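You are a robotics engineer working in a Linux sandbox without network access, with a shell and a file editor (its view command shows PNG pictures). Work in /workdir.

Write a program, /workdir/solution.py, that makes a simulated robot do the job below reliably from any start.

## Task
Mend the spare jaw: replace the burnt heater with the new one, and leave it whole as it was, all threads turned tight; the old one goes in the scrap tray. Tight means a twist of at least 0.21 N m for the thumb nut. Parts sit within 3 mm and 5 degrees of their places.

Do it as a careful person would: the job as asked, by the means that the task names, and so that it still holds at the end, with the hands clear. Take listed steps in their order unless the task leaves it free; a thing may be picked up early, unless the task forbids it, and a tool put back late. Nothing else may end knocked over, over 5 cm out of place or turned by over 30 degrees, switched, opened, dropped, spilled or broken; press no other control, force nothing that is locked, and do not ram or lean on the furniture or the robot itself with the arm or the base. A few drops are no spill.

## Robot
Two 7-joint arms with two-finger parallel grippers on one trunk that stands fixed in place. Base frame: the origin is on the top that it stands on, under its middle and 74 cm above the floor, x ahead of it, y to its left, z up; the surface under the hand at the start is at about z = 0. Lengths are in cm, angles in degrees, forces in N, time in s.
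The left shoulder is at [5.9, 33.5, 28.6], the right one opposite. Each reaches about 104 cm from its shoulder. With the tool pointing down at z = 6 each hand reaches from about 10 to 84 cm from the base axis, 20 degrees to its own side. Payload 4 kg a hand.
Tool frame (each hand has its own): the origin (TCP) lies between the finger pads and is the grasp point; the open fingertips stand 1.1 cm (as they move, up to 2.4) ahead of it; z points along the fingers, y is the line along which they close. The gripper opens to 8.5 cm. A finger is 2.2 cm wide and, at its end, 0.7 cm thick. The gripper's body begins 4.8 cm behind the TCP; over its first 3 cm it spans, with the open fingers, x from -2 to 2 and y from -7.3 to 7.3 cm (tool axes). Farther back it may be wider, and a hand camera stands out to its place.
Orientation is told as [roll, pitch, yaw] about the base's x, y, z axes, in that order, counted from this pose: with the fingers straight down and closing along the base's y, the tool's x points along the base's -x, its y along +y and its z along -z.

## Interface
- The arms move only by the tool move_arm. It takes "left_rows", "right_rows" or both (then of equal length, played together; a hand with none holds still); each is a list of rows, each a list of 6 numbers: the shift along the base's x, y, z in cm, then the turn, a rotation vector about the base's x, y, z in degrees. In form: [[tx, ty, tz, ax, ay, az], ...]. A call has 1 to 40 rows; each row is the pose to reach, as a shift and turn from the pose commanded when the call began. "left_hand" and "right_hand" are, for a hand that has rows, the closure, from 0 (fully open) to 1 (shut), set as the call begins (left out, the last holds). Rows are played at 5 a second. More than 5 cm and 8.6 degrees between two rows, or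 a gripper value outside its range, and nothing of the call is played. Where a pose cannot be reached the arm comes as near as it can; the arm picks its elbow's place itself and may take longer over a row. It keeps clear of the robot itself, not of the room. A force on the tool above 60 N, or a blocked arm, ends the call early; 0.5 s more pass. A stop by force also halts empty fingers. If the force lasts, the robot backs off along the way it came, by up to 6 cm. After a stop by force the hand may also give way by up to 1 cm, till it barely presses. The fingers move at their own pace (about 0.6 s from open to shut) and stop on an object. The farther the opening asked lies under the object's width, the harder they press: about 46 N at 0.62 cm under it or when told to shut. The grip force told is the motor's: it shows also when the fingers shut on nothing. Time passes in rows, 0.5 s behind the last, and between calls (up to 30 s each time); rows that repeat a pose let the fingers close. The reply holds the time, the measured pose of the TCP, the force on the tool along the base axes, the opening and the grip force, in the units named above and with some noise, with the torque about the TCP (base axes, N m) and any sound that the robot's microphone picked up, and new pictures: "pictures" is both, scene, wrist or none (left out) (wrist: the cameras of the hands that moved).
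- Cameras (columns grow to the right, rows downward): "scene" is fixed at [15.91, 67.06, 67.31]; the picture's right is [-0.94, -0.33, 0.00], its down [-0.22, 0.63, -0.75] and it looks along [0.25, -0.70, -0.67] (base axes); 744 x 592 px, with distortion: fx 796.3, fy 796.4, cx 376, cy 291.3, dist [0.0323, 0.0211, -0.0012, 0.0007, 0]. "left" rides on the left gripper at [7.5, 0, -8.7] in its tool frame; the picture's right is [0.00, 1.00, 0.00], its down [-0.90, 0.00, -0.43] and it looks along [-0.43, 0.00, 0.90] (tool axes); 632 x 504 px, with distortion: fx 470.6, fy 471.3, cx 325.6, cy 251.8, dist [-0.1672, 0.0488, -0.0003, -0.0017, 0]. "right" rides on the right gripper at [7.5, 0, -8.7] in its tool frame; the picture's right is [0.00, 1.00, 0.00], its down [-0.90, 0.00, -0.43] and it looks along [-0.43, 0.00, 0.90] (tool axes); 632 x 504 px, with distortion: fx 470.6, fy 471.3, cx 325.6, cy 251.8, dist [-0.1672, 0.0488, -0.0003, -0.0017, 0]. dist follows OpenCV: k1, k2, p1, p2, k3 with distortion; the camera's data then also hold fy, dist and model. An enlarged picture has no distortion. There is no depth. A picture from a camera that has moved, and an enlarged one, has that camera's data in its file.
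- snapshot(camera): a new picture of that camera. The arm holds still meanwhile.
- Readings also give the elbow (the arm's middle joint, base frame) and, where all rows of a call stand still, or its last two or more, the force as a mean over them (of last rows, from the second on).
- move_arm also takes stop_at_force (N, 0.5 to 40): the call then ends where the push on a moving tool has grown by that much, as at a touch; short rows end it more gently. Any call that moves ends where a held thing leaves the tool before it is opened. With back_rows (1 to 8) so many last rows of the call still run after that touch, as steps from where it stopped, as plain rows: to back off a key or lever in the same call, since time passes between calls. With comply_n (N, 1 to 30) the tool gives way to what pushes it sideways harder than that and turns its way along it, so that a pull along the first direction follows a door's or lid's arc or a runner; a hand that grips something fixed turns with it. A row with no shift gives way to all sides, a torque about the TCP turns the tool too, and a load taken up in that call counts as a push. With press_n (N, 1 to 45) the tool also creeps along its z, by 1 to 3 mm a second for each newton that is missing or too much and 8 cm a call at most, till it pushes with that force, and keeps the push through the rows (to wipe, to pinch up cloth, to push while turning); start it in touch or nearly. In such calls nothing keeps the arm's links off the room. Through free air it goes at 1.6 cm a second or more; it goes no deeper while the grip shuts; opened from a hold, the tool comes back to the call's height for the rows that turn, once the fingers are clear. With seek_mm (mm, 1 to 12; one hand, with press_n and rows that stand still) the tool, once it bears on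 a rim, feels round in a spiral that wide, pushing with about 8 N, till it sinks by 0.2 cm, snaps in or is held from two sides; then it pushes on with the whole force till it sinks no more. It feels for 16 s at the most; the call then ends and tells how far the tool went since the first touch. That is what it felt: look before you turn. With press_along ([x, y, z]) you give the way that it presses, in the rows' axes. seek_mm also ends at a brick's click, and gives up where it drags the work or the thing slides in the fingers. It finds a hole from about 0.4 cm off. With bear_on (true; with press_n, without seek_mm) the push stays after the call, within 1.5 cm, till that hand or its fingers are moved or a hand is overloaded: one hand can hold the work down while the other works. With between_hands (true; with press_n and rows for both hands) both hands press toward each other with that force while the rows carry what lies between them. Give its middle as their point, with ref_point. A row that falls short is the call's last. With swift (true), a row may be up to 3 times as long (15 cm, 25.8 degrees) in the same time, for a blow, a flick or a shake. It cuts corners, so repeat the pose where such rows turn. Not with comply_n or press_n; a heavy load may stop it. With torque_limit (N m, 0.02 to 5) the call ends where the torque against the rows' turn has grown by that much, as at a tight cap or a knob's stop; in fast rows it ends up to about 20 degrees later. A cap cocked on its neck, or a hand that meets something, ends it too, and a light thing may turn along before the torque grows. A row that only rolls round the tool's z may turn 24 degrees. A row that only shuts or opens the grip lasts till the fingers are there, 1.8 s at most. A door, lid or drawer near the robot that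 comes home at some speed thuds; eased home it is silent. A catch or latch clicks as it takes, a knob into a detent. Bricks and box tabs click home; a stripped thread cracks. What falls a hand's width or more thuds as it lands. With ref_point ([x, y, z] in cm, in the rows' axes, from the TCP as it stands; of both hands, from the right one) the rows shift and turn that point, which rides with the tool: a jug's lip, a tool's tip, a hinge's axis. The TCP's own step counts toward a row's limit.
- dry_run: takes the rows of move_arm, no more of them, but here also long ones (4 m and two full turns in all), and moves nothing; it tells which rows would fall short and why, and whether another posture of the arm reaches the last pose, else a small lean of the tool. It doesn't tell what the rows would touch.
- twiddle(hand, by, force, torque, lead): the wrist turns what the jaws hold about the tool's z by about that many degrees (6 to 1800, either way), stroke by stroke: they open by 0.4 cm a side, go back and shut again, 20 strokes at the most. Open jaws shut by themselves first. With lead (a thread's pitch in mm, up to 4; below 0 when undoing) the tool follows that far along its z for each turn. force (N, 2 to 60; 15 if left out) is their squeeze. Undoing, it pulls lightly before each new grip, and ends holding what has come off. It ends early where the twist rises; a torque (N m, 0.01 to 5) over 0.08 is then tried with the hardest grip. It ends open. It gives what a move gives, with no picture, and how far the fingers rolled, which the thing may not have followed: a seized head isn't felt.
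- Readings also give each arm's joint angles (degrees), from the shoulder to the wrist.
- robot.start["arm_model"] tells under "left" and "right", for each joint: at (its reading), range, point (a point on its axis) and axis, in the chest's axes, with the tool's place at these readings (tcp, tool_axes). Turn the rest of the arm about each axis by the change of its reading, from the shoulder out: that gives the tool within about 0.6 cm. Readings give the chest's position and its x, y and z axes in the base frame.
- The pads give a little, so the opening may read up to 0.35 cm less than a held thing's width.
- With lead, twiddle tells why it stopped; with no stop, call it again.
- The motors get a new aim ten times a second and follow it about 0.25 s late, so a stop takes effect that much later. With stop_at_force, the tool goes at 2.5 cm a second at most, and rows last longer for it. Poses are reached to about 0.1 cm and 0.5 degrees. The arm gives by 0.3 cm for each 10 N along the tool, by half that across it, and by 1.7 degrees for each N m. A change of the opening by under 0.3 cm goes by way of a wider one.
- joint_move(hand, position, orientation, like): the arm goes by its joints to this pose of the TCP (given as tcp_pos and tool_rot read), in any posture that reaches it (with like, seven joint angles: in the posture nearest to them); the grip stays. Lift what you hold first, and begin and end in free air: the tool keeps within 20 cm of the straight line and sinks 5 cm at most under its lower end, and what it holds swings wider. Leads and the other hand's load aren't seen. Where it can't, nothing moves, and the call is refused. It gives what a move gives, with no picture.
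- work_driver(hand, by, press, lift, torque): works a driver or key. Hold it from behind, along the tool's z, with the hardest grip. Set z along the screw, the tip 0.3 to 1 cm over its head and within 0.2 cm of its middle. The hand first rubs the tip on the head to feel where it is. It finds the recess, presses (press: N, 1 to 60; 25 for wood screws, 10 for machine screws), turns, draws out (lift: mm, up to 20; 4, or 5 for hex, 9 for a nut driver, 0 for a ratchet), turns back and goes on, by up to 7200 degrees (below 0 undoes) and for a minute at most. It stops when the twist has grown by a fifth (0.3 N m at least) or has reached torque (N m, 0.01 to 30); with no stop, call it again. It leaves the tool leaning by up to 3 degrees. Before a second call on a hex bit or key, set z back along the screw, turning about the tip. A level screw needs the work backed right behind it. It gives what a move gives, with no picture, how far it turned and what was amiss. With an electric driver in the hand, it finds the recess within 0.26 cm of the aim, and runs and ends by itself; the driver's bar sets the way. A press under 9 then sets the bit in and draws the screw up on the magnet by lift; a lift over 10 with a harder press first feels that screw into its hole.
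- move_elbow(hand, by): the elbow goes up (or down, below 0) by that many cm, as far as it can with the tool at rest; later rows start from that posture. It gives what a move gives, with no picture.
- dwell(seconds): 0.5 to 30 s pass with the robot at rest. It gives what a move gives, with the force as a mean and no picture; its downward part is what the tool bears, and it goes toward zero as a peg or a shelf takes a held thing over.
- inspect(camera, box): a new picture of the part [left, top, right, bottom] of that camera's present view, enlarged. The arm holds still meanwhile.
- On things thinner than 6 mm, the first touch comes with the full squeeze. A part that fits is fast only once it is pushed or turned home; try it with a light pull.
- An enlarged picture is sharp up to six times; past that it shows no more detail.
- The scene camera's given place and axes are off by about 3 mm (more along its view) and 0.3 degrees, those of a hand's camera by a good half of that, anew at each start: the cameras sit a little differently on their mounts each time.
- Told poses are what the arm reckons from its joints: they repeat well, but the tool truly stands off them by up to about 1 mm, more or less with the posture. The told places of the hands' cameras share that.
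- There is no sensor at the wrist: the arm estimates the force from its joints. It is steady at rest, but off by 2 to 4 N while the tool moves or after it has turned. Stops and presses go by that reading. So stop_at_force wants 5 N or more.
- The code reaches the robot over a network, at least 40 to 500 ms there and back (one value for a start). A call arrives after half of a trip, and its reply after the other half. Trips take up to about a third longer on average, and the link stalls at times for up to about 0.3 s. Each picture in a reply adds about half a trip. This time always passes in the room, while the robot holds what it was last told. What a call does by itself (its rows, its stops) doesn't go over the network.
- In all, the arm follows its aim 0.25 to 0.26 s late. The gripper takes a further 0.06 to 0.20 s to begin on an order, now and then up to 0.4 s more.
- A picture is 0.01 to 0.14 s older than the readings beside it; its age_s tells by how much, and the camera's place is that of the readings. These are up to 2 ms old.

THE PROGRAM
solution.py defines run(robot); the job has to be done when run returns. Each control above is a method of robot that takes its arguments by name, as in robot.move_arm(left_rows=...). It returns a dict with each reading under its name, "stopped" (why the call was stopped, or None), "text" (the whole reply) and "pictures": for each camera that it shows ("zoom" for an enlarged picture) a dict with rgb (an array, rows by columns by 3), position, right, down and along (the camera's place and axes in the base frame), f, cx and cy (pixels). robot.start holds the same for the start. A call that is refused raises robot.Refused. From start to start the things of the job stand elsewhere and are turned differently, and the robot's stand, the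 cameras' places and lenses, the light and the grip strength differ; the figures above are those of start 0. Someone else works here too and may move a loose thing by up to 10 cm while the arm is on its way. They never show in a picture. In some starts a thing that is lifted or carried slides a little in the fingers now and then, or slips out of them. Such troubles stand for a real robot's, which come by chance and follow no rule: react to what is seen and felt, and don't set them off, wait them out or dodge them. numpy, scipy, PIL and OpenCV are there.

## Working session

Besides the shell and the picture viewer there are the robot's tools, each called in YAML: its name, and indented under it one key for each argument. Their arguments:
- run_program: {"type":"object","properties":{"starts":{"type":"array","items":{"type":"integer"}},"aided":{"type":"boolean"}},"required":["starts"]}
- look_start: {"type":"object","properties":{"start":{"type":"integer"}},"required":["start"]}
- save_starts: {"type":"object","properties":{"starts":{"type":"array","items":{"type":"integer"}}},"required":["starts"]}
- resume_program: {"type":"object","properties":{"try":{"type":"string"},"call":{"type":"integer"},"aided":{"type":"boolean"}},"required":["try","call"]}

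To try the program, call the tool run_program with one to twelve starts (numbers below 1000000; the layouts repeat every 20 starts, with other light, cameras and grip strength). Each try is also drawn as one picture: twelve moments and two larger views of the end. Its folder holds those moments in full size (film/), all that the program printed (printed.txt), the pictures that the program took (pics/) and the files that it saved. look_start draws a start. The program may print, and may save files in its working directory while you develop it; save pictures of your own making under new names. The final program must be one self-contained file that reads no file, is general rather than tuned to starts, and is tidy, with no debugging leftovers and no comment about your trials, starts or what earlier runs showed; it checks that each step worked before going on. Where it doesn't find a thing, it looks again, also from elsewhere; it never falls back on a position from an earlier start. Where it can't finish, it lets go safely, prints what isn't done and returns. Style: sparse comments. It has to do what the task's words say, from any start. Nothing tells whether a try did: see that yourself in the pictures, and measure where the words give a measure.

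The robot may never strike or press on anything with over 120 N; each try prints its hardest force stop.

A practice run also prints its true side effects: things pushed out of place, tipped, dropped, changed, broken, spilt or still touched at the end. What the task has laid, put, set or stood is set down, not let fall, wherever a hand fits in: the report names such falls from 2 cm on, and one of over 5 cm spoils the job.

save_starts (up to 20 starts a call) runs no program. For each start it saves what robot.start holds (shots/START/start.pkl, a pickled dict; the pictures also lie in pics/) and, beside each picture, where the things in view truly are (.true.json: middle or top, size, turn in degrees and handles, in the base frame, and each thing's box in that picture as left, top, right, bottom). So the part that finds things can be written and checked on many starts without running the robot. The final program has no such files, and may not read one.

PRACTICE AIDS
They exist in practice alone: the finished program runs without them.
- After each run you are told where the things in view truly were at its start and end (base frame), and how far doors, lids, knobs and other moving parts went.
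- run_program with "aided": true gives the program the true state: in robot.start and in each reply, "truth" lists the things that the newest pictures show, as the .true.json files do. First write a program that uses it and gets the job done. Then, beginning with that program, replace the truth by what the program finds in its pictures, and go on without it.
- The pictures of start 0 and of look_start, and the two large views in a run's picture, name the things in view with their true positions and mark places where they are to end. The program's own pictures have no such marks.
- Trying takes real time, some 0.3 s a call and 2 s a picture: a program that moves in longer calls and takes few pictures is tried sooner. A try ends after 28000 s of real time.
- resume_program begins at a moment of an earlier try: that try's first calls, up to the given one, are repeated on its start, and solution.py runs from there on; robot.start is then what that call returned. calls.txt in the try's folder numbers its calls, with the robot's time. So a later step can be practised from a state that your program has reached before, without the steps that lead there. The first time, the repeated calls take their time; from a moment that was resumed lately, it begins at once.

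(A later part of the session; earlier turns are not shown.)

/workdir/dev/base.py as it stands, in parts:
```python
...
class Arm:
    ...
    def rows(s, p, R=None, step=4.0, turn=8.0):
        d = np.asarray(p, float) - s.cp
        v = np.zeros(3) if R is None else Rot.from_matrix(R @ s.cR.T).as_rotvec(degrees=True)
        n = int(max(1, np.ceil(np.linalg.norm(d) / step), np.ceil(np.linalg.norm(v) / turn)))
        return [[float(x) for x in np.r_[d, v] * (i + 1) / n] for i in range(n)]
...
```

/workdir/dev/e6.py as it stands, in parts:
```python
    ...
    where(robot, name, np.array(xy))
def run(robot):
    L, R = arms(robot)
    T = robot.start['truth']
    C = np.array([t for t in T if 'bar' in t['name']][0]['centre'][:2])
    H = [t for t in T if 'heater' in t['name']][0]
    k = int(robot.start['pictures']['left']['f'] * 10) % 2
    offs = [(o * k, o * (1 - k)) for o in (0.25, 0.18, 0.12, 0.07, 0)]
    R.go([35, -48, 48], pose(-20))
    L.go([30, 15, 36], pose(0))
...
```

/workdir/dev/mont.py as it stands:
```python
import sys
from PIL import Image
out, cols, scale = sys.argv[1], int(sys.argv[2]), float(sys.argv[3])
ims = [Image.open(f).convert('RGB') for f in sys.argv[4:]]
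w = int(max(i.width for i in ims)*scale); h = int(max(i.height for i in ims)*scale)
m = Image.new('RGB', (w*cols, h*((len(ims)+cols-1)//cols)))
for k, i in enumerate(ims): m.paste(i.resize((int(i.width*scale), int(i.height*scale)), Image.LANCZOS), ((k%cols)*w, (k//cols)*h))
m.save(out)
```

run_program:
  starts: [0,2,3,8,22,23]
  aided: true

```text
start 0: the program crashed; ended at 361 s after 146 calls; force stops 0; side effects: sj bar is still touched; picture: runs/007_start0/film.png
truly, at the start (base frame, cm): new heater middle [27.7, 23.2, 0.8], turned 152.0 degrees; crimp bar middle [31.5, -5.0, 5.0], turned -90.0 degrees; spacer sleeve middle [31.5, 1.2, 6.6], turned -90.0 degrees; spacer sleeve middle [31.5, -11.2, 6.6], turned -90.0 degrees; thumb nut middle [31.5, 1.2, 8.2], turned -90.0 degrees; thumb nut middle [31.5, -11.2, 8.2], turned -90.0 degrees; scrap top [31.5, -30.0, 0.5], turned -90.0 degrees; leaflet middle [60.8, -8.4, 13.3], turned -101.0 degrees; scrap tray middle [31.5, -30.0, 1.5], turned -90.0 degrees
truly, at the end (base frame, cm): new heater middle [31.5, -5.0, 4.3], turned 90.0 degrees; crimp bar middle [31.5, -4.7, 9.7], turned -90.0 degrees; spacer sleeve middle [20.0, -16.1, 0.8], turned -90.0 degrees; spacer sleeve middle [20.0, -22.1, 0.8], turned -90.0 degrees; thumb nut middle [20.0, -4.0, 0.8], turned -179.0 degrees; thumb nut middle [20.0, -10.0, 0.8], turned -180.0 degrees; burnt heater middle [31.5, -28.0, 1.3], turned -90.0 degrees; scrap top [31.5, -30.0, 0.5], turned -90.0 degrees; scrap tray middle [31.5, -30.0, 1.5], turned -90.0 degrees; leaflet middle [60.8, -8.4, 13.3], turned -101.0 degrees
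5.6, 4.0, 1.0] -88.0 0
MOVED bar
t=350.8  l [44.27, 0.95, 14.06] [-0.1, 0.0, 90.0] e [-0.03  0.05  0.06] F [1.4, -0.5, -1.0] M [-0.02, 0.18, 0.02] w 4.42 0.1 j [46, 35, 11, 90, -7, 55, 56]
t=351.6  l [45.59, 4.04, 13.99] [0.1, 0.0, 92.0] e [-0.01  0.04 -0.01] F [0.4, -1.9, 0.0] M [0.27, 0.14, -0.09] w 4.42 0.0 j [43, 34, 11, 92, -7, 54, 58]
t=352.8  l [45.58, 4.05, 7.48] [0.1, -0.2, 92.0] e [-0.02  0.05 -0.02] F [0.4, -0.8, 0.3] M [0.28, 0.11, 0.07] w 4.42 0.2 j [42, 40, 9, 96, -8, 45, 59]
     T crimp bar [45.6, 4.0, 1.0] -88.0 0
t=354.7  l [45.54, 4.05, 2.82] [0.0, -0.2, 91.9] e [-0.06  0.05  0.02] F [-1.1, -0.2, 0.8] M [0.07, -0.23, 0.07] w 4.42 0.0 j [42, 45, 9, 97, -10, 39, 60]
t=356.0 grip l [45.56, 4.05, 2.85] [0.1, -0.1, 92.0] e [-0.04  0.05  0.05] F [-1.1, -1.2, 0.8] M [0.18, -0.06, 0.04] w 3.01 45.7 j [42, 45, 9, 97, -10, 39, 60]
t=357.5  l [45.53, 4.03, 13.01] [0.0, -0.2, 91.9] e [-0.07  0.03  0.01] F [-0.5, -0.9, -4.2] M [0.08, -0.02, 0.06] w 3.01 45.7 j [42, 35, 10, 93, -7, 53, 58]
t=359.3  l [31.47, -4.88, 13.01] [-0.1, -0.2, 89.8] e [-0.03  0.12  0.01] F [1.3, -1.3, -5.2] M [0.14, 0.19, 0.05] w 3.01 46.4 j [62, 31, 9, 100, -6, 50, 40]
t=360.5  l [31.51, -4.67, 11.5] [0.0, -0.1, 89.8] e [0.01 0.08 0.  ] F [0.8, -2.2, -5.2] M [0.3, 0.05, 0.02] w 3.01 46.3 j [62, 33, 9, 101, -6, 47, 40]
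     T crimp bar [31.5, -4.7, 9.7] -90.0 0
Traceback (most recent call last):
  File "solution.py", line 162, in run
    insert(robot, L, 'bar', C, 11.5, 6.8, offs)
    ~~~~~~^^^^^^^^^^^^^^^^^^^^^^^^^^^^^^^^^^^^^
  File "solution.py", line 101, in insert
    A.go([xy[0] + o[0], xy[1] + o[1], z1 - 0.25], step=0.12, stop_at_force=8, tag='INS %s %s want %.2f' % (name, o, z1))
    ~~~~^^^^^^^^^^^^^^^^^^^^^^^^^^^^^^^^^^^^^^^^^^^^^^^^^^^^^^^^^^^^^^^^^^^^^^^^^^^^^^^^^^^^^^^^^^^^^^^^^^^^^^^^^^^^^^^^
  File "solution.py", line 42, in go
    return s.play(s.rows(p, R, step), hand, **kw)
           ~~~~~~^^^^^^^^^^^^^^^^^^^^^^^^^^^^^^^^
  File "solution.py", line 25, in play
    r = s.r.move_arm(**kw); s.st['last'] = r
Refused: the rows must be a list of 1 to 40 entries

start 2: the program crashed; ended at 332 s after 135 calls; force stops 0; side effects: sj bar is still touched; picture: runs/007_start2/film.png
truly, at the start (base frame, cm): new heater middle [32.3, 16.9, 0.8], turned -34.0 degrees; crimp bar middle [31.5, 0.0, 5.0], turned -90.0 degrees; spacer sleeve middle [31.5, 6.2, 6.6], turned -90.0 degrees; spacer sleeve middle [31.5, -6.2, 6.6], turned -90.0 degrees; thumb nut middle [31.5, 6.2, 8.2], turned -90.0 degrees; thumb nut middle [31.5, -6.2, 8.2], turned -90.0 degrees; scrap top [31.5, -25.0, 0.5], turned -90.0 degrees; leaflet middle [58.2, -12.6, 13.3], turned -89.0 degrees; scrap tray middle [31.5, -25.0, 1.5], turned -90.0 degrees
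truly, at the end (base frame, cm): new heater middle [31.5, 0.0, 4.3], turned -90.0 degrees; crimp bar middle [31.5, 0.1, 9.7], turned -90.0 degrees; spacer sleeve middle [20.0, -11.0, 0.8], turned -90.0 degrees; spacer sleeve middle [20.0, -17.0, 0.8], turned -90.0 degrees; thumb nut middle [20.0, 1.0, 0.8], turned -179.0 degrees; thumb nut middle [19.9, -5.0, 0.8], turned -179.0 degrees; burnt heater middle [31.5, -23.1, 1.3], turned -90.0 degrees; scrap top [31.5, -25.0, 0.5], turned -90.0 degrees; scrap tray middle [31.5, -25.0, 1.5], turned -90.0 degrees; leaflet middle [58.2, -12.6, 13.3], turned -89.0 degrees
j [75, 37, 33, 112, -31, 40, 67]
t=322.3  l [31.49, 0.06, 14.01] [0.0, 0.1, 90.1] e [-0.01  0.06  0.01] F [1.2, -0.3, -2.3] M [-0.03, 0.2, 0.01] w 3.04 0.0 j [78, 29, 38, 108, -23, 50, 60]
t=323.7  l [41.55, -0.01, 14.0] [0.3, -0.1, 90.0] e [ 0.05 -0.01  0.  ] F [-0.2, 0.4, -0.4] M [-0.12, 0.0, -0.01] w 4.32 0.0 j [66, 37, 37, 94, -26, 58, 70]
t=324.9  l [41.54, 0.04, 7.44] [0.1, 0.0, 90.0] e [ 0.04  0.04 -0.06] F [0.5, -0.7, -0.8] M [0.09, 0.18, -0.06] w 4.32 0.1 j [63, 42, 33, 98, -29, 49, 72]
     T crimp bar [41.5, -0.1, 1.0] -90.0 0
t=326.6  l [41.49, -0.0, 2.75] [0.1, -0.1, 90.0] e [-0.01 -0.   -0.05] F [0.7, -0.8, 0.8] M [0.05, 0.1, -0.13] w 4.32 0.0 j [62, 47, 31, 99, -33, 43, 75]
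t=328.0 grip l [41.47, -0.0, 2.77] [0.1, 0.0, 90.1] e [-0.03 -0.   -0.03] F [-0.2, -0.4, 0.0] M [-0.09, 0.16, -0.21] w 3.0 38.8 j [62, 47, 31, 99, -33, 43, 76]
t=329.4  l [41.48, 0.0, 12.99] [0.1, -0.1, 90.0] e [-0.02  0.   -0.01] F [1.2, 0.5, -5.7] M [0.0, 0.25, -0.14] w 3.0 38.4 j [66, 38, 36, 95, -26, 56, 70]
t=330.9  l [31.52, 0.04, 13.0] [0.1, 0.0, 90.0] e [0.02 0.04 0.  ] F [1.2, -0.8, -4.7] M [0.18, 0.16, 0.01] w 3.0 38.6 j [78, 31, 38, 108, -24, 50, 62]
t=332.0  l [31.51, 0.21, 11.46] [0.1, 0.0, 90.1] e [ 0.01 -0.04 -0.04] F [1.1, -0.1, -3.7] M [0.02, 0.19, -0.04] w 3.0 39.0 j [77, 32, 36, 110, -26, 47, 63]
     T crimp bar [31.5, 0.2, 9.7] -90.0 0
Traceback (most recent call last):
  File "solution.py", line 162, in run
    insert(robot, L, 'bar', C, 11.5, 6.8, offs)
    ~~~~~~^^^^^^^^^^^^^^^^^^^^^^^^^^^^^^^^^^^^^
  File "solution.py", line 101, in insert
    A.go([xy[0] + o[0], xy[1] + o[1], z1 - 0.25], step=0.12, stop_at_force=8, tag='INS %s %s want %.2f' % (name, o, z1))
    ~~~~^^^^^^^^^^^^^^^^^^^^^^^^^^^^^^^^^^^^^^^^^^^^^^^^^^^^^^^^^^^^^^^^^^^^^^^^^^^^^^^^^^^^^^^^^^^^^^^^^^^^^^^^^^^^^^^^
  File "solution.py", line 42, in go
    return s.play(s.rows(p, R, step), hand, **kw)
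           ~~~~~~^^^^^^^^^^^^^^^^^^^^^^^^^^^^^^^^
  File "solution.py", line 25, in play
    r = s.r.move_arm(**kw); s.st['last'] = r
Refused: the rows must be a list of 1 to 40 entries

start 3: the program crashed; ended at 319 s after 135 calls; force stops 0; side effects: sj bar is still touched; picture: runs/007_start3/film.png
truly, at the start (base frame, cm): new heater middle [42.7, 19.9, 0.8], turned 160.0 degrees; crimp bar middle [31.5, 5.0, 5.0], turned -90.0 degrees; spacer sleeve middle [31.5, 11.2, 6.6], turned -90.0 degrees; spacer sleeve middle [31.5, -1.2, 6.6], turned -90.0 degrees; thumb nut middle [31.5, 11.2, 8.2], turned -90.0 degrees; thumb nut middle [31.5, -1.2, 8.2], turned -90.0 degrees; scrap top [31.5, -20.0, 0.5], turned -90.0 degrees; leaflet middle [61.2, -3.6, 13.3], turned -84.0 degrees; scrap tray middle [31.5, -20.0, 1.5], turned -90.0 degrees
truly, at the end (base frame, cm): new heater middle [31.5, 5.0, 4.3], turned 90.0 degrees; crimp bar middle [31.5, 5.2, 9.7], turned -90.0 degrees; spacer sleeve middle [20.0, -6.1, 0.8], turned -90.0 degrees; spacer sleeve middle [20.0, -12.1, 0.8], turned -90.0 degrees; thumb nut middle [20.0, 5.9, 0.8], turned -180.0 degrees; thumb nut middle [20.1, 0.0, 0.8], turned 180.0 degrees; burnt heater middle [31.5, -18.1, 1.3], turned -90.0 degrees; scrap top [31.5, -20.0, 0.5], turned -90.0 degrees; scrap tray middle [31.5, -20.0, 1.5], turned -90.0 degrees; leaflet middle [61.2, -3.6, 13.3], turned -84.0 degrees
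 38, 48, 119, -43, 42, 86]
t=310.4  l [31.44, 4.98, 13.99] [-0.1, 0.2, 90.0] e [-0.06 -0.02 -0.01] F [1.2, -2.6, -3.2] M [0.15, 0.04, 0.05] w 3.01 0.0 j [88, 30, 56, 115, -32, 52, 76]
t=311.6  l [41.46, 5.03, 13.98] [0.1, 0.0, 90.1] e [-0.04  0.03 -0.02] F [1.7, -1.9, -2.9] M [0.17, 0.08, 0.09] w 4.3 0.0 j [72, 38, 53, 101, -35, 59, 84]
t=312.5  l [41.46, 4.97, 7.44] [0.0, 0.1, 90.1] e [-0.04 -0.03 -0.06] F [-0.5, -2.1, -0.2] M [0.22, 0.03, 0.05] w 4.3 0.0 j [69, 44, 48, 105, -42, 51, 89]
     T crimp bar [41.5, 5.0, 1.0] -90.0 0
t=314.0  l [41.5, 5.03, 2.73] [0.0, 0.0, 90.0] e [ 0.    0.03 -0.07] F [0.5, -1.5, -0.5] M [0.19, 0.03, 0.15] w 4.3 0.0 j [65, 48, 42, 106, -46, 45, 92]
t=315.5 grip l [41.41, 4.99, 2.83] [0.0, 0.1, 90.0] e [-0.09 -0.01  0.03] F [0.4, 0.0, 1.5] M [0.44, 0.23, 0.28] w 3.01 40.9 j [66, 48, 44, 106, -47, 45, 93]
t=316.6  l [41.44, 4.97, 13.0] [0.0, -0.1, 90.0] e [-0.06 -0.03  0.  ] F [1.0, -1.3, -6.0] M [0.14, 0.06, 0.1] w 3.01 40.8 j [71, 39, 52, 102, -36, 58, 85]
t=317.8  l [31.42, 4.96, 13.01] [-0.2, 0.0, 90.0] e [-0.08 -0.04  0.01] F [-0.5, -1.3, -3.8] M [0.28, -0.11, 0.01] w 3.01 40.7 j [87, 31, 56, 116, -34, 50, 78]
t=318.6  l [31.53, 5.25, 11.45] [0.0, 0.0, 90.0] e [ 0.03  0.   -0.05] F [-0.4, -1.7, -4.3] M [0.2, -0.04, 0.01] w 3.01 40.8 j [85, 33, 54, 117, -36, 48, 80]
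     T crimp bar [31.5, 5.2, 9.6] -90.0 0
Traceback (most recent call last):
  File "solution.py", line 162, in run
    insert(robot, L, 'bar', C, 11.5, 6.8, offs)
    ~~~~~~^^^^^^^^^^^^^^^^^^^^^^^^^^^^^^^^^^^^^
  File "solution.py", line 101, in insert
    A.go([xy[0] + o[0], xy[1] + o[1], z1 - 0.25], step=0.12, stop_at_force=8, tag='INS %s %s want %.2f' % (name, o, z1))
    ~~~~^^^^^^^^^^^^^^^^^^^^^^^^^^^^^^^^^^^^^^^^^^^^^^^^^^^^^^^^^^^^^^^^^^^^^^^^^^^^^^^^^^^^^^^^^^^^^^^^^^^^^^^^^^^^^^^^
  File "solution.py", line 42, in go
    return s.play(s.rows(p, R, step), hand, **kw)
           ~~~~~~^^^^^^^^^^^^^^^^^^^^^^^^^^^^^^^^
  File "solution.py", line 25, in play
    r = s.r.move_arm(**kw); s.st['last'] = r
Refused: the rows must be a list of 1 to 40 entries

start 8: the program crashed; ended at 358 s after 141 calls; force stops 0; side effects: sj bar is still touched; picture: runs/007_start8/film.png
truly, at the start (base frame, cm): new heater middle [26.9, 21.6, 0.8], turned -87.0 degrees; crimp bar middle [31.5, 0.0, 5.0], turned -90.0 degrees; spacer sleeve middle [31.5, 6.2, 6.6], turned -90.0 degrees; spacer sleeve middle [31.5, -6.2, 6.6], turned -90.0 degrees; thumb nut middle [31.5, 6.2, 8.2], turned -90.0 degrees; thumb nut middle [31.5, -6.2, 8.2], turned -90.0 degrees; scrap top [31.5, -25.0, 0.5], turned -90.0 degrees; leaflet middle [61.2, 8.2, 13.3], turned -103.0 degrees; scrap tray middle [31.5, -25.0, 1.5], turned -90.0 degrees
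truly, at the end (base frame, cm): new heater middle [31.5, 0.0, 4.3], turned -90.0 degrees; crimp bar middle [31.5, 0.3, 9.7], turned -90.0 degrees; spacer sleeve middle [20.1, -10.9, 0.8], turned -90.0 degrees; spacer sleeve middle [19.9, -17.0, 0.8], turned -90.0 degrees; thumb nut middle [20.0, 1.0, 0.8], turned -179.0 degrees; thumb nut middle [20.0, -5.0, 0.8], turned -179.0 degrees; burnt heater middle [31.5, -23.0, 1.3], turned -90.0 degrees; scrap top [31.5, -25.0, 0.5], turned -90.0 degrees; scrap tray middle [31.5, -25.0, 1.5], turned -90.0 degrees; leaflet middle [61.2, 8.2, 13.3], turned -103.0 degrees
12, -17, 36, 54]
t=346.1  l [31.41, 0.07, 14.0] [-0.1, 0.1, 90.2] e [-0.09  0.07  0.  ] F [-1.0, -0.1, -1.6] M [0.02, -0.09, -0.05] w 2.99 0.2 j [67, 27, 21, 107, -12, 48, 50]
t=347.7  l [41.5, 0.05, 13.99] [0.0, -0.1, 90.2] e [ 0.    0.05 -0.01] F [-1.1, 0.2, -0.2] M [-0.08, -0.06, 0.03] w 4.32 0.0 j [56, 34, 21, 94, -14, 55, 60]
t=348.9  l [41.51, 0.03, 7.52] [-0.1, -0.1, 90.2] e [0.01 0.03 0.02] F [0.4, 0.7, 0.1] M [-0.11, 0.07, 0.03] w 4.32 0.0 j [54, 40, 18, 97, -16, 45, 61]
     T crimp bar [41.5, 0.0, 1.0] -90.0 0
t=350.9  l [41.48, 0.03, 2.8] [-0.1, -0.1, 90.2] e [-0.02  0.03  0.  ] F [-0.1, 0.3, -0.7] M [-0.02, 0.04, 0.02] w 4.32 0.1 j [54, 45, 17, 99, -19, 39, 63]
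t=352.7 grip l [41.48, 0.06, 2.81] [-0.1, 0.1, 90.2] e [-0.02  0.06  0.01] F [-0.4, -0.5, -1.4] M [0.05, -0.06, -0.03] w 2.99 41.4 j [54, 45, 17, 99, -19, 39, 64]
t=354.3  l [41.47, 0.04, 13.07] [-0.1, 0.0, 90.2] e [-0.03  0.04  0.07] F [-0.4, 0.8, -4.9] M [-0.14, -0.06, -0.01] w 2.99 40.9 j [56, 35, 21, 94, -15, 53, 60]
t=355.8  l [31.54, 0.01, 13.0] [-0.2, 0.0, 90.2] e [0.04 0.01 0.  ] F [0.7, 2.5, -6.2] M [-0.44, 0.13, -0.06] w 2.99 41.5 j [68, 28, 21, 108, -13, 46, 51]
t=357.0  l [31.5, 0.29, 11.47] [0.0, 0.0, 90.3] e [ 0.    0.04 -0.03] F [-1.6, -0.1, -4.2] M [-0.03, -0.15, -0.02] w 2.99 41.5 j [67, 29, 21, 109, -14, 44, 52]
     T crimp bar [31.5, 0.3, 9.7] -90.0 0
Traceback (most recent call last):
  File "solution.py", line 162, in run
    insert(robot, L, 'bar', C, 11.5, 6.8, offs)
    ~~~~~~^^^^^^^^^^^^^^^^^^^^^^^^^^^^^^^^^^^^^
  File "solution.py", line 101, in insert
    A.go([xy[0] + o[0], xy[1] + o[1], z1 - 0.25], step=0.12, stop_at_force=8, tag='INS %s %s want %.2f' % (name, o, z1))
    ~~~~^^^^^^^^^^^^^^^^^^^^^^^^^^^^^^^^^^^^^^^^^^^^^^^^^^^^^^^^^^^^^^^^^^^^^^^^^^^^^^^^^^^^^^^^^^^^^^^^^^^^^^^^^^^^^^^^
  File "solution.py", line 42, in go
    return s.play(s.rows(p, R, step), hand, **kw)
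           ~~~~~~^^^^^^^^^^^^^^^^^^^^^^^^^^^^^^^^
  File "solution.py", line 25, in play
    r = s.r.move_arm(**kw); s.st['last'] = r
Refused: the rows must be a list of 1 to 40 entries

start 22: the program crashed; ended at 336 s after 135 calls; force stops 0; side effects: sj bar is still touched; picture: runs/007_start22/film.png
truly, at the start (base frame, cm): new heater middle [32.3, 16.9, 0.8], turned -34.0 degrees; crimp bar middle [31.5, 0.0, 5.0], turned -90.0 degrees; spacer sleeve middle [31.5, 6.2, 6.6], turned -90.0 degrees; spacer sleeve middle [31.5, -6.2, 6.6], turned -90.0 degrees; thumb nut middle [31.5, 6.2, 8.2], turned -90.0 degrees; thumb nut middle [31.5, -6.2, 8.2], turned -90.0 degrees; scrap top [31.5, -25.0, 0.5], turned -90.0 degrees; leaflet middle [58.2, -12.6, 13.3], turned -89.0 degrees; scrap tray middle [31.5, -25.0, 1.5], turned -90.0 degrees
truly, at the end (base frame, cm): crimp bar middle [31.4, 0.2, 9.7], turned -90.0 degrees; spacer sleeve middle [19.9, -17.1, 0.8], turned -90.0 degrees; thumb nut middle [20.0, 1.0, 0.8], turned 180.0 degrees; thumb nut middle [20.0, -5.0, 0.8], turned 180.0 degrees; burnt heater middle [31.5, -22.9, 1.3], turned -90.0 degrees; scrap top [31.5, -25.0, 0.5], turned -90.0 degrees; scrap tray middle [31.5, -25.0, 1.5], turned -90.0 degrees; leaflet middle [58.2, -12.6, 13.3], turned -89.0 degrees
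37, 34, 112, -32, 40, 68]
t=325.8  l [31.48, 0.08, 14.02] [0.1, 0.2, 90.1] e [-0.02  0.08  0.02] F [-1.7, -0.6, 1.1] M [0.35, -0.18, -0.2] w 3.0 0.1 j [80, 30, 40, 108, -25, 51, 62]
t=327.2  l [41.46, 0.03, 13.92] [0.4, 0.1, 90.1] e [-0.04  0.03 -0.08] F [-1.6, -1.6, 0.0] M [0.26, -0.21, 0.0] w 4.32 0.0 j [67, 37, 38, 94, -27, 58, 70]
t=328.4  l [41.49, 0.06, 7.43] [0.2, 0.1, 90.1] e [-0.01  0.06 -0.07] F [-1.0, -1.0, -0.5] M [0.23, -0.14, 0.08] w 4.32 0.1 j [64, 43, 34, 98, -30, 49, 73]
     T crimp bar [41.5, -0.1, 1.0] -90.0 0
t=330.4  l [41.5, 0.06, 2.72] [0.2, 0.1, 90.1] e [ 0.    0.06 -0.08] F [-2.5, 0.6, 0.8] M [0.29, -0.34, -0.1] w 4.32 0.1 j [62, 47, 31, 99, -34, 43, 76]
t=331.7 grip l [41.48, 0.07, 2.75] [0.2, 0.1, 90.1] e [-0.02  0.07 -0.05] F [-1.3, 1.0, 1.4] M [-0.09, -0.03, -0.05] w 3.0 39.9 j [62, 47, 31, 99, -34, 43, 76]
t=333.2  l [41.43, 0.05, 12.92] [0.2, 0.1, 90.1] e [-0.07  0.05 -0.08] F [-2.3, 0.7, -5.2] M [0.01, -0.21, -0.06] w 3.0 40.2 j [66, 38, 37, 95, -27, 56, 70]
t=334.6  l [31.44, 0.07, 12.95] [0.1, 0.1, 90.1] e [-0.06  0.07 -0.05] F [-1.8, 0.9, -5.4] M [0.21, -0.5, -0.07] w 3.0 39.7 j [79, 31, 39, 108, -25, 49, 62]
t=335.6  l [31.45, 0.28, 11.46] [0.2, 0.1, 90.1] e [-0.05  0.03 -0.04] F [-1.4, -0.5, -4.8] M [0.31, -0.19, 0.01] w 3.0 39.9 j [78, 32, 37, 110, -26, 47, 64]
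     T crimp bar [31.4, 0.2, 9.7] -90.0 0
Traceback (most recent call last):
  File "solution.py", line 162, in run
    insert(robot, L, 'bar', C, 11.5, 6.8, offs)
    ~~~~~~^^^^^^^^^^^^^^^^^^^^^^^^^^^^^^^^^^^^^
  File "solution.py", line 101, in insert
    A.go([xy[0] + o[0], xy[1] + o[1], z1 - 0.25], step=0.12, stop_at_force=8, tag='INS %s %s want %.2f' % (name, o, z1))
    ~~~~^^^^^^^^^^^^^^^^^^^^^^^^^^^^^^^^^^^^^^^^^^^^^^^^^^^^^^^^^^^^^^^^^^^^^^^^^^^^^^^^^^^^^^^^^^^^^^^^^^^^^^^^^^^^^^^^
  File "solution.py", line 42, in go
    return s.play(s.rows(p, R, step), hand, **kw)
           ~~~~~~^^^^^^^^^^^^^^^^^^^^^^^^^^^^^^^^
  File "solution.py", line 25, in play
    r = s.r.move_arm(**kw); s.st['last'] = r
Refused: the rows must be a list of 1 to 40 entries

start 23: the program crashed; ended at 322 s after 138 calls; force stops 0; side effects: sj bar is still touched; picture: runs/007_start23/film.png
truly, at the start (base frame, cm): new heater middle [42.7, 19.9, 0.8], turned 160.0 degrees; crimp bar middle [31.5, 5.0, 5.0], turned -90.0 degrees; spacer sleeve middle [31.5, 11.2, 6.6], turned -90.0 degrees; spacer sleeve middle [31.5, -1.2, 6.6], turned -90.0 degrees; thumb nut middle [31.5, 11.2, 8.2], turned -90.0 degrees; thumb nut middle [31.5, -1.2, 8.2], turned -90.0 degrees; scrap top [31.5, -20.0, 0.5], turned -90.0 degrees; leaflet middle [61.2, -3.6, 13.3], turned -84.0 degrees; scrap tray middle [31.5, -20.0, 1.5], turned -90.0 degrees
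truly, at the end (base frame, cm): new heater middle [31.5, 5.0, 4.3], turned 90.0 degrees; crimp bar middle [31.5, 5.3, 9.7], turned -90.0 degrees; spacer sleeve middle [20.0, -6.1, 0.8], turned -90.0 degrees; spacer sleeve middle [20.0, -12.1, 0.8], turned -90.0 degrees; thumb nut middle [20.0, 6.1, 0.8], turned 180.0 degrees; thumb nut middle [12.3, -0.4, 0.8], turned 9.0 degrees; burnt heater middle [31.6, -18.0, 1.3], turned -90.0 degrees; scrap top [31.5, -20.0, 0.5], turned -90.0 degrees; scrap tray middle [31.5, -20.0, 1.5], turned -90.0 degrees; leaflet middle [61.2, -3.6, 13.3], turned -84.0 degrees
 -40, 41, 82]
t=312.1  l [31.54, 4.93, 13.99] [0.0, -0.1, 90.1] e [ 0.04 -0.07 -0.01] F [-0.8, 1.5, 0.0] M [-0.45, 0.03, -0.04] w 3.0 0.0 j [86, 29, 53, 115, -30, 51, 74]
t=314.1  l [41.5, 4.94, 14.01] [0.0, -0.2, 90.1] e [ 0.   -0.06  0.01] F [0.0, -0.4, -0.4] M [-0.06, -0.05, -0.04] w 4.31 0.0 j [70, 37, 50, 101, -33, 58, 82]
t=315.0  l [41.43, 4.9, 7.46] [0.1, -0.3, 90.1] e [-0.07 -0.1  -0.04] F [0.4, 0.4, 1.3] M [-0.17, -0.14, 0.18] w 4.31 0.1 j [67, 43, 45, 104, -39, 50, 87]
     T crimp bar [41.5, 5.0, 1.0] -90.0 0
t=316.5  l [41.42, 4.97, 2.8] [0.0, -0.3, 90.1] e [-0.08 -0.03  0.  ] F [-0.4, 0.5, 0.3] M [-0.26, -0.19, -0.03] w 4.31 0.2 j [64, 47, 40, 106, -43, 43, 90]
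t=318.6 grip l [41.5, 4.89, 2.82] [0.0, -0.1, 90.1] e [ 0.   -0.11  0.02] F [-1.2, 2.2, 2.6] M [-0.58, -0.04, -0.02] w 3.0 42.0 j [64, 47, 40, 106, -43, 43, 90]
t=319.8  l [41.53, 4.88, 12.99] [0.1, -0.2, 90.1] e [ 0.03 -0.12 -0.01] F [0.3, 0.7, -3.7] M [-0.14, -0.08, -0.2] w 3.0 41.5 j [70, 38, 49, 101, -34, 57, 82]
t=321.0  l [31.48, 4.87, 13.0] [0.0, -0.2, 90.1] e [-0.02 -0.13  0.  ] F [-0.3, 0.3, -3.1] M [-0.12, 0.02, -0.04] w 3.0 41.3 j [84, 30, 52, 115, -31, 49, 74]
t=321.9  l [31.53, 5.19, 11.47] [0.0, -0.2, 90.2] e [ 0.03 -0.06 -0.03] F [-0.1, 1.2, -3.5] M [-0.23, -0.14, -0.05] w 3.0 41.8 j [83, 32, 50, 117, -33, 47, 76]
     T crimp bar [31.5, 5.3, 9.7] -90.0 0
Traceback (most recent call last):
  File "solution.py", line 162, in run
    insert(robot, L, 'bar', C, 11.5, 6.8, offs)
    ~~~~~~^^^^^^^^^^^^^^^^^^^^^^^^^^^^^^^^^^^^^
  File "solution.py", line 101, in insert
    A.go([xy[0] + o[0], xy[1] + o[1], z1 - 0.25], step=0.12, stop_at_force=8, tag='INS %s %s want %.2f' % (name, o, z1))
    ~~~~^^^^^^^^^^^^^^^^^^^^^^^^^^^^^^^^^^^^^^^^^^^^^^^^^^^^^^^^^^^^^^^^^^^^^^^^^^^^^^^^^^^^^^^^^^^^^^^^^^^^^^^^^^^^^^^^
  File "solution.py", line 42, in go
    return s.play(s.rows(p, R, step), hand, **kw)
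           ~~~~~~^^^^^^^^^^^^^^^^^^^^^^^^^^^^^^^^
  File "solution.py", line 25, in play
    r = s.r.move_arm(**kw); s.st['last'] = r
Refused: the rows must be a list of 1 to 40 entries
```

```bash
cd /workdir; for s in 0 2 3 8 22 23; do echo == $s; grep -E "INS|pull|T (new|burnt)|MOVED" runs/007_start$s/printed.txt | sed -e 's/, /,/g' -e 's/ M \[.*//' | cut -c1-150; grep -c undo runs/007_start$s/printed.txt; done; cd runs/007_start0/pics; ls *.png | tr '\n' ' '
```

```text
== 0
t=121.8 pull l [31.54,1.24,11.35] [-0.1,-0.1,-170.1] e [ 0.04  0.04 -0.  ] F [3.1,-0.4,8.1]
t=238.1 pull l [31.5,-11.22,11.34] [0.2,0.3,-170.1] e [ 0.   -0.02 -0.01] F [-0.1,0.2,1.4]
     T burnt heater [31.5,-5.0,4.3] -90.0 0
     T new heater [27.7,23.2,0.8] 152.0 0
     T new heater [31.5,-4.7,5.3] 90.0 0
t=335.8 INS new (0.0,0.25) want 6.72 l [31.49,-4.74,7.11] [0.0,-0.4,90.1] e [-0.01  0.01  0.  ] F [-1.1,-0.2,0.2]
t=340.6 INS new (0.0,0.18) want 6.72 l [31.45,-4.95,6.9] [-0.2,0.4,90.0] e [-0.05 -0.13  0.  ] F [0.5,-4.2,-2.2]
     T new heater [31.5,-5.0,4.5] 90.0 1
MOVED bar
MOVED bar
    A.go([xy[0] + o[0],xy[1] + o[1],z1 - 0.25],step=0.12,stop_at_force=8,tag='INS %s %s want %.2f' % (name,o,z1))
24
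== 2
t=116.7 pull l [31.52,6.24,11.28] [-0.1,0.1,-170.1] e [ 0.02  0.04 -0.07] F [6.0,-5.6,-3.0]
t=228.1 pull l [31.52,-6.24,11.32] [0.0,0.3,-170.0] e [ 0.02 -0.04 -0.03] F [1.0,-1.9,-1.8]
     T burnt heater [31.5,0.0,4.3] -90.0 0
     T new heater [32.3,16.9,0.8] -34.0 0
     T new heater [31.5,0.2,5.2] -90.0 0
t=319.3 INS new (0.0,0.25) want 6.72 l [31.48,0.13,6.74] [0.1,0.0,90.0] e [-0.02 -0.12  0.27] F [0.0,-2.3,5.1]
     T new heater [31.5,0.1,4.3] -90.0 0
    A.go([xy[0] + o[0],xy[1] + o[1],z1 - 0.25],step=0.12,stop_at_force=8,tag='INS %s %s want %.2f' % (name,o,z1))
24
== 3
t=111.7 pull l [31.54,11.28,11.3] [-0.2,0.1,-170.0] e [ 0.04  0.08 -0.05] F [-0.9,-3.1,1.8]
t=217.4 pull l [31.51,-1.13,11.28] [0.3,0.0,-169.9] e [ 0.01  0.07 -0.07] F [0.2,0.4,-1.2]
     T burnt heater [31.5,5.0,4.3] -90.0 0
     T new heater [42.7,19.9,0.8] 160.0 0
     T new heater [31.5,5.2,5.4] 90.0 1
t=307.6 INS new (0.0,0.25) want 6.72 l [31.5,5.08,6.69] [0.1,0.1,90.1] e [ 0.   -0.17  0.22] F [-2.3,-2.6,4.8]
     T new heater [31.5,5.0,4.3] 90.0 0
    A.go([xy[0] + o[0],xy[1] + o[1],z1 - 0.25],step=0.12,stop_at_force=8,tag='INS %s %s want %.2f' % (name,o,z1))
24
== 8
t=118.3 pull l [31.45,6.25,11.26] [-0.2,0.0,-170.0] e [-0.05  0.05 -0.09] F [-2.3,0.8,-0.1]
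t=231.4 pull l [31.45,-6.19,11.27] [0.0,0.0,-170.0] e [-0.05  0.01 -0.08] F [-1.3,0.8,1.0]
     T burnt heater [31.5,0.0,4.3] -90.0 0
     T new heater [26.9,21.6,0.8] -87.0 0
     T new heater [31.5,0.3,5.3] -90.0 0
t=333.4 INS new (0.0,0.25) want 6.72 l [31.44,0.23,7.04] [-0.2,0.0,90.3] e [-0.06 -0.02  0.  ] F [0.4,-1.4,-1.0]
t=338.3 INS new (0.0,0.18) want 6.72 l [31.45,0.17,6.95] [-0.2,0.0,90.3] e [-0.05 -0.01  0.  ] F [1.2,1.0,-0.5]
t=343.1 INS new (0.0,0.12) want 6.72 l [31.5,0.04,6.82] [-0.3,0.4,90.2] e [ 0.   -0.08  0.35] F [-2.4,-0.2,5.0]
     T new heater [31.5,0.1,4.5] -90.0 2
    A.go([xy[0] + o[0],xy[1] + o[1],z1 - 0.25],step=0.12,stop_at_force=8,tag='INS %s %s want %.2f' % (name,o,z1))
24
== 22
t=116.9 pull l [31.5,6.19,11.29] [0.0,-0.1,-170.0] e [ 0.   -0.01 -0.06] F [3.8,1.5,3.3]
t=226.4 pull l [31.48,-6.26,11.3] [0.1,0.2,-170.0] e [-0.02 -0.06 -0.05] F [0.9,-1.7,-0.7]
     T burnt heater [31.5,0.0,4.3] -90.0 0
     T new heater [32.3,16.9,0.8] -34.0 0
     T new heater [31.4,0.3,5.3] -90.0 1
t=322.8 INS new (0.0,0.25) want 6.72 l [31.49,0.13,6.71] [0.1,0.1,90.1] e [-0.01 -0.12  0.24] F [-2.4,-1.8,5.0]
     T new heater [31.5,0.0,4.3] -90.0 0
    A.go([xy[0] + o[0],xy[1] + o[1],z1 - 0.25],step=0.12,stop_at_force=8,tag='INS %s %s want %.2f' % (name,o,z1))
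24
== 23
t=107.4 pull l [31.51,11.22,11.32] [0.0,-0.1,-169.9] e [ 0.01  0.02 -0.03] F [8.2,-4.3,-5.2]
t=212.5 pull l [31.47,-1.2,11.29] [0.1,0.2,-170.2] e [-0.03  0.   -0.06] F [2.9,-1.4,-1.0]
     T burnt heater [31.5,5.0,4.3] -90.0 0
     T new heater [42.7,19.9,0.8] 160.0 0
     T new heater [31.5,5.3,5.3] 90.0 0
t=305.5 INS new (0.0,0.25) want 6.72 l [31.57,5.02,7.1] [0.0,-0.3,90.1] e [ 0.07 -0.23  0.  ] F [-0.5,-3.2,1.1]
t=309.8 INS new (0.0,0.18) want 6.72 l [31.56,5.0,6.71] [0.0,-0.3,90.1] e [ 0.06 -0.18  0.24] F [-0.5,-1.5,4.8]
     T new heater [31.5,5.1,4.3] 90.0 0
    A.go([xy[0] + o[0],xy[1] + o[1],z1 - 0.25],step=0.12,stop_at_force=8,tag='INS %s %s want %.2f' % (name,o,z1))
24
000_left.png 000_right.png 000_scene.png 003_left.png 005_left.png 006_left.png 010_left.png 050_left.png 058_left.png 094_left.png 100_left.png 104_left.png 110_left.png 114_left.png 120_left.png 123_left.png 124_left.png 125_left.png 130_left.png 130_scene.png 132_left.png 134_left.png 135_left.png 136_left.png 141_left.png 142_left.png 143_left.png 146_left.png 150_left.png 151_left.png 153_left.png 158_left.png 160_left.png 164_left.png 168_left.png 172_left.png 175_left.png 176_left.png 178_left.png 
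```

```bash
cd /workdir/runs/007_start0/pics; python3 ../../../dev/mont.py /workdir/pics/a.png 4 0.75 120_left.png 124_left.png 125_left.png 130_left.png 134_left.png 135_left.png 141_left.png 142_left.png 143_left.png 151_left.png 164_left.png 178_left.png
```

```text
(no output)
```

View /workdir/pics/a.png

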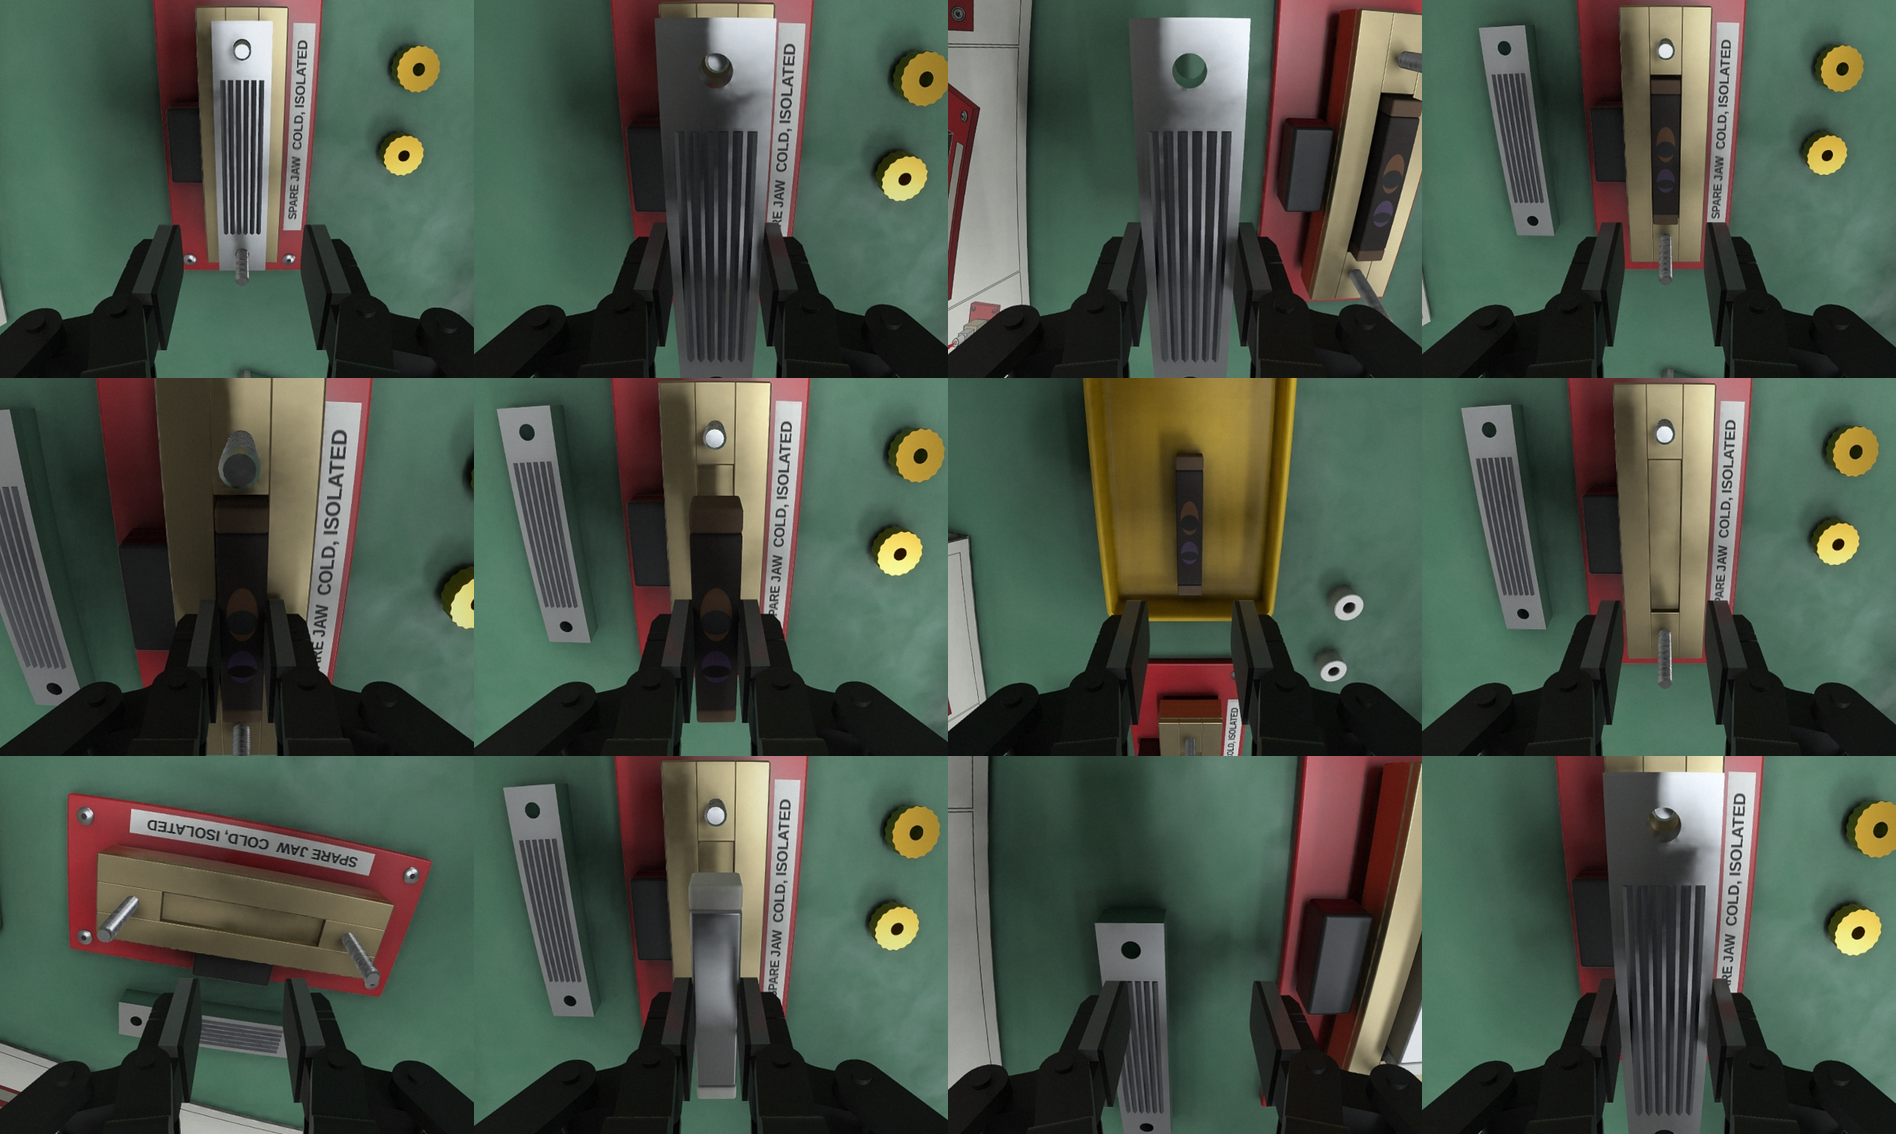

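```bash
cd /workdir
sed -i 's/n = int(max(1, np.ceil(np.linalg.norm(d) \/ step), np.ceil(np.linalg.norm(v) \/ turn)))/n = min(40, int(max(1, np.ceil(np.linalg.norm(d) \/ step), np.ceil(np.linalg.norm(v) \/ turn))))/' dev/base.py
sed -i 's/^def run(robot):/def run(robot):\n    import sys; sys.stdout = open("log.txt", "w", buffering=1)/' dev/e6.py
sed -i 's/for i in range(3):\n        A.go(\[p\[0\]/XX/' dev/e6.py
cat dev/base.py dev/e6.py > solution.py
```

```text
(no output)
```

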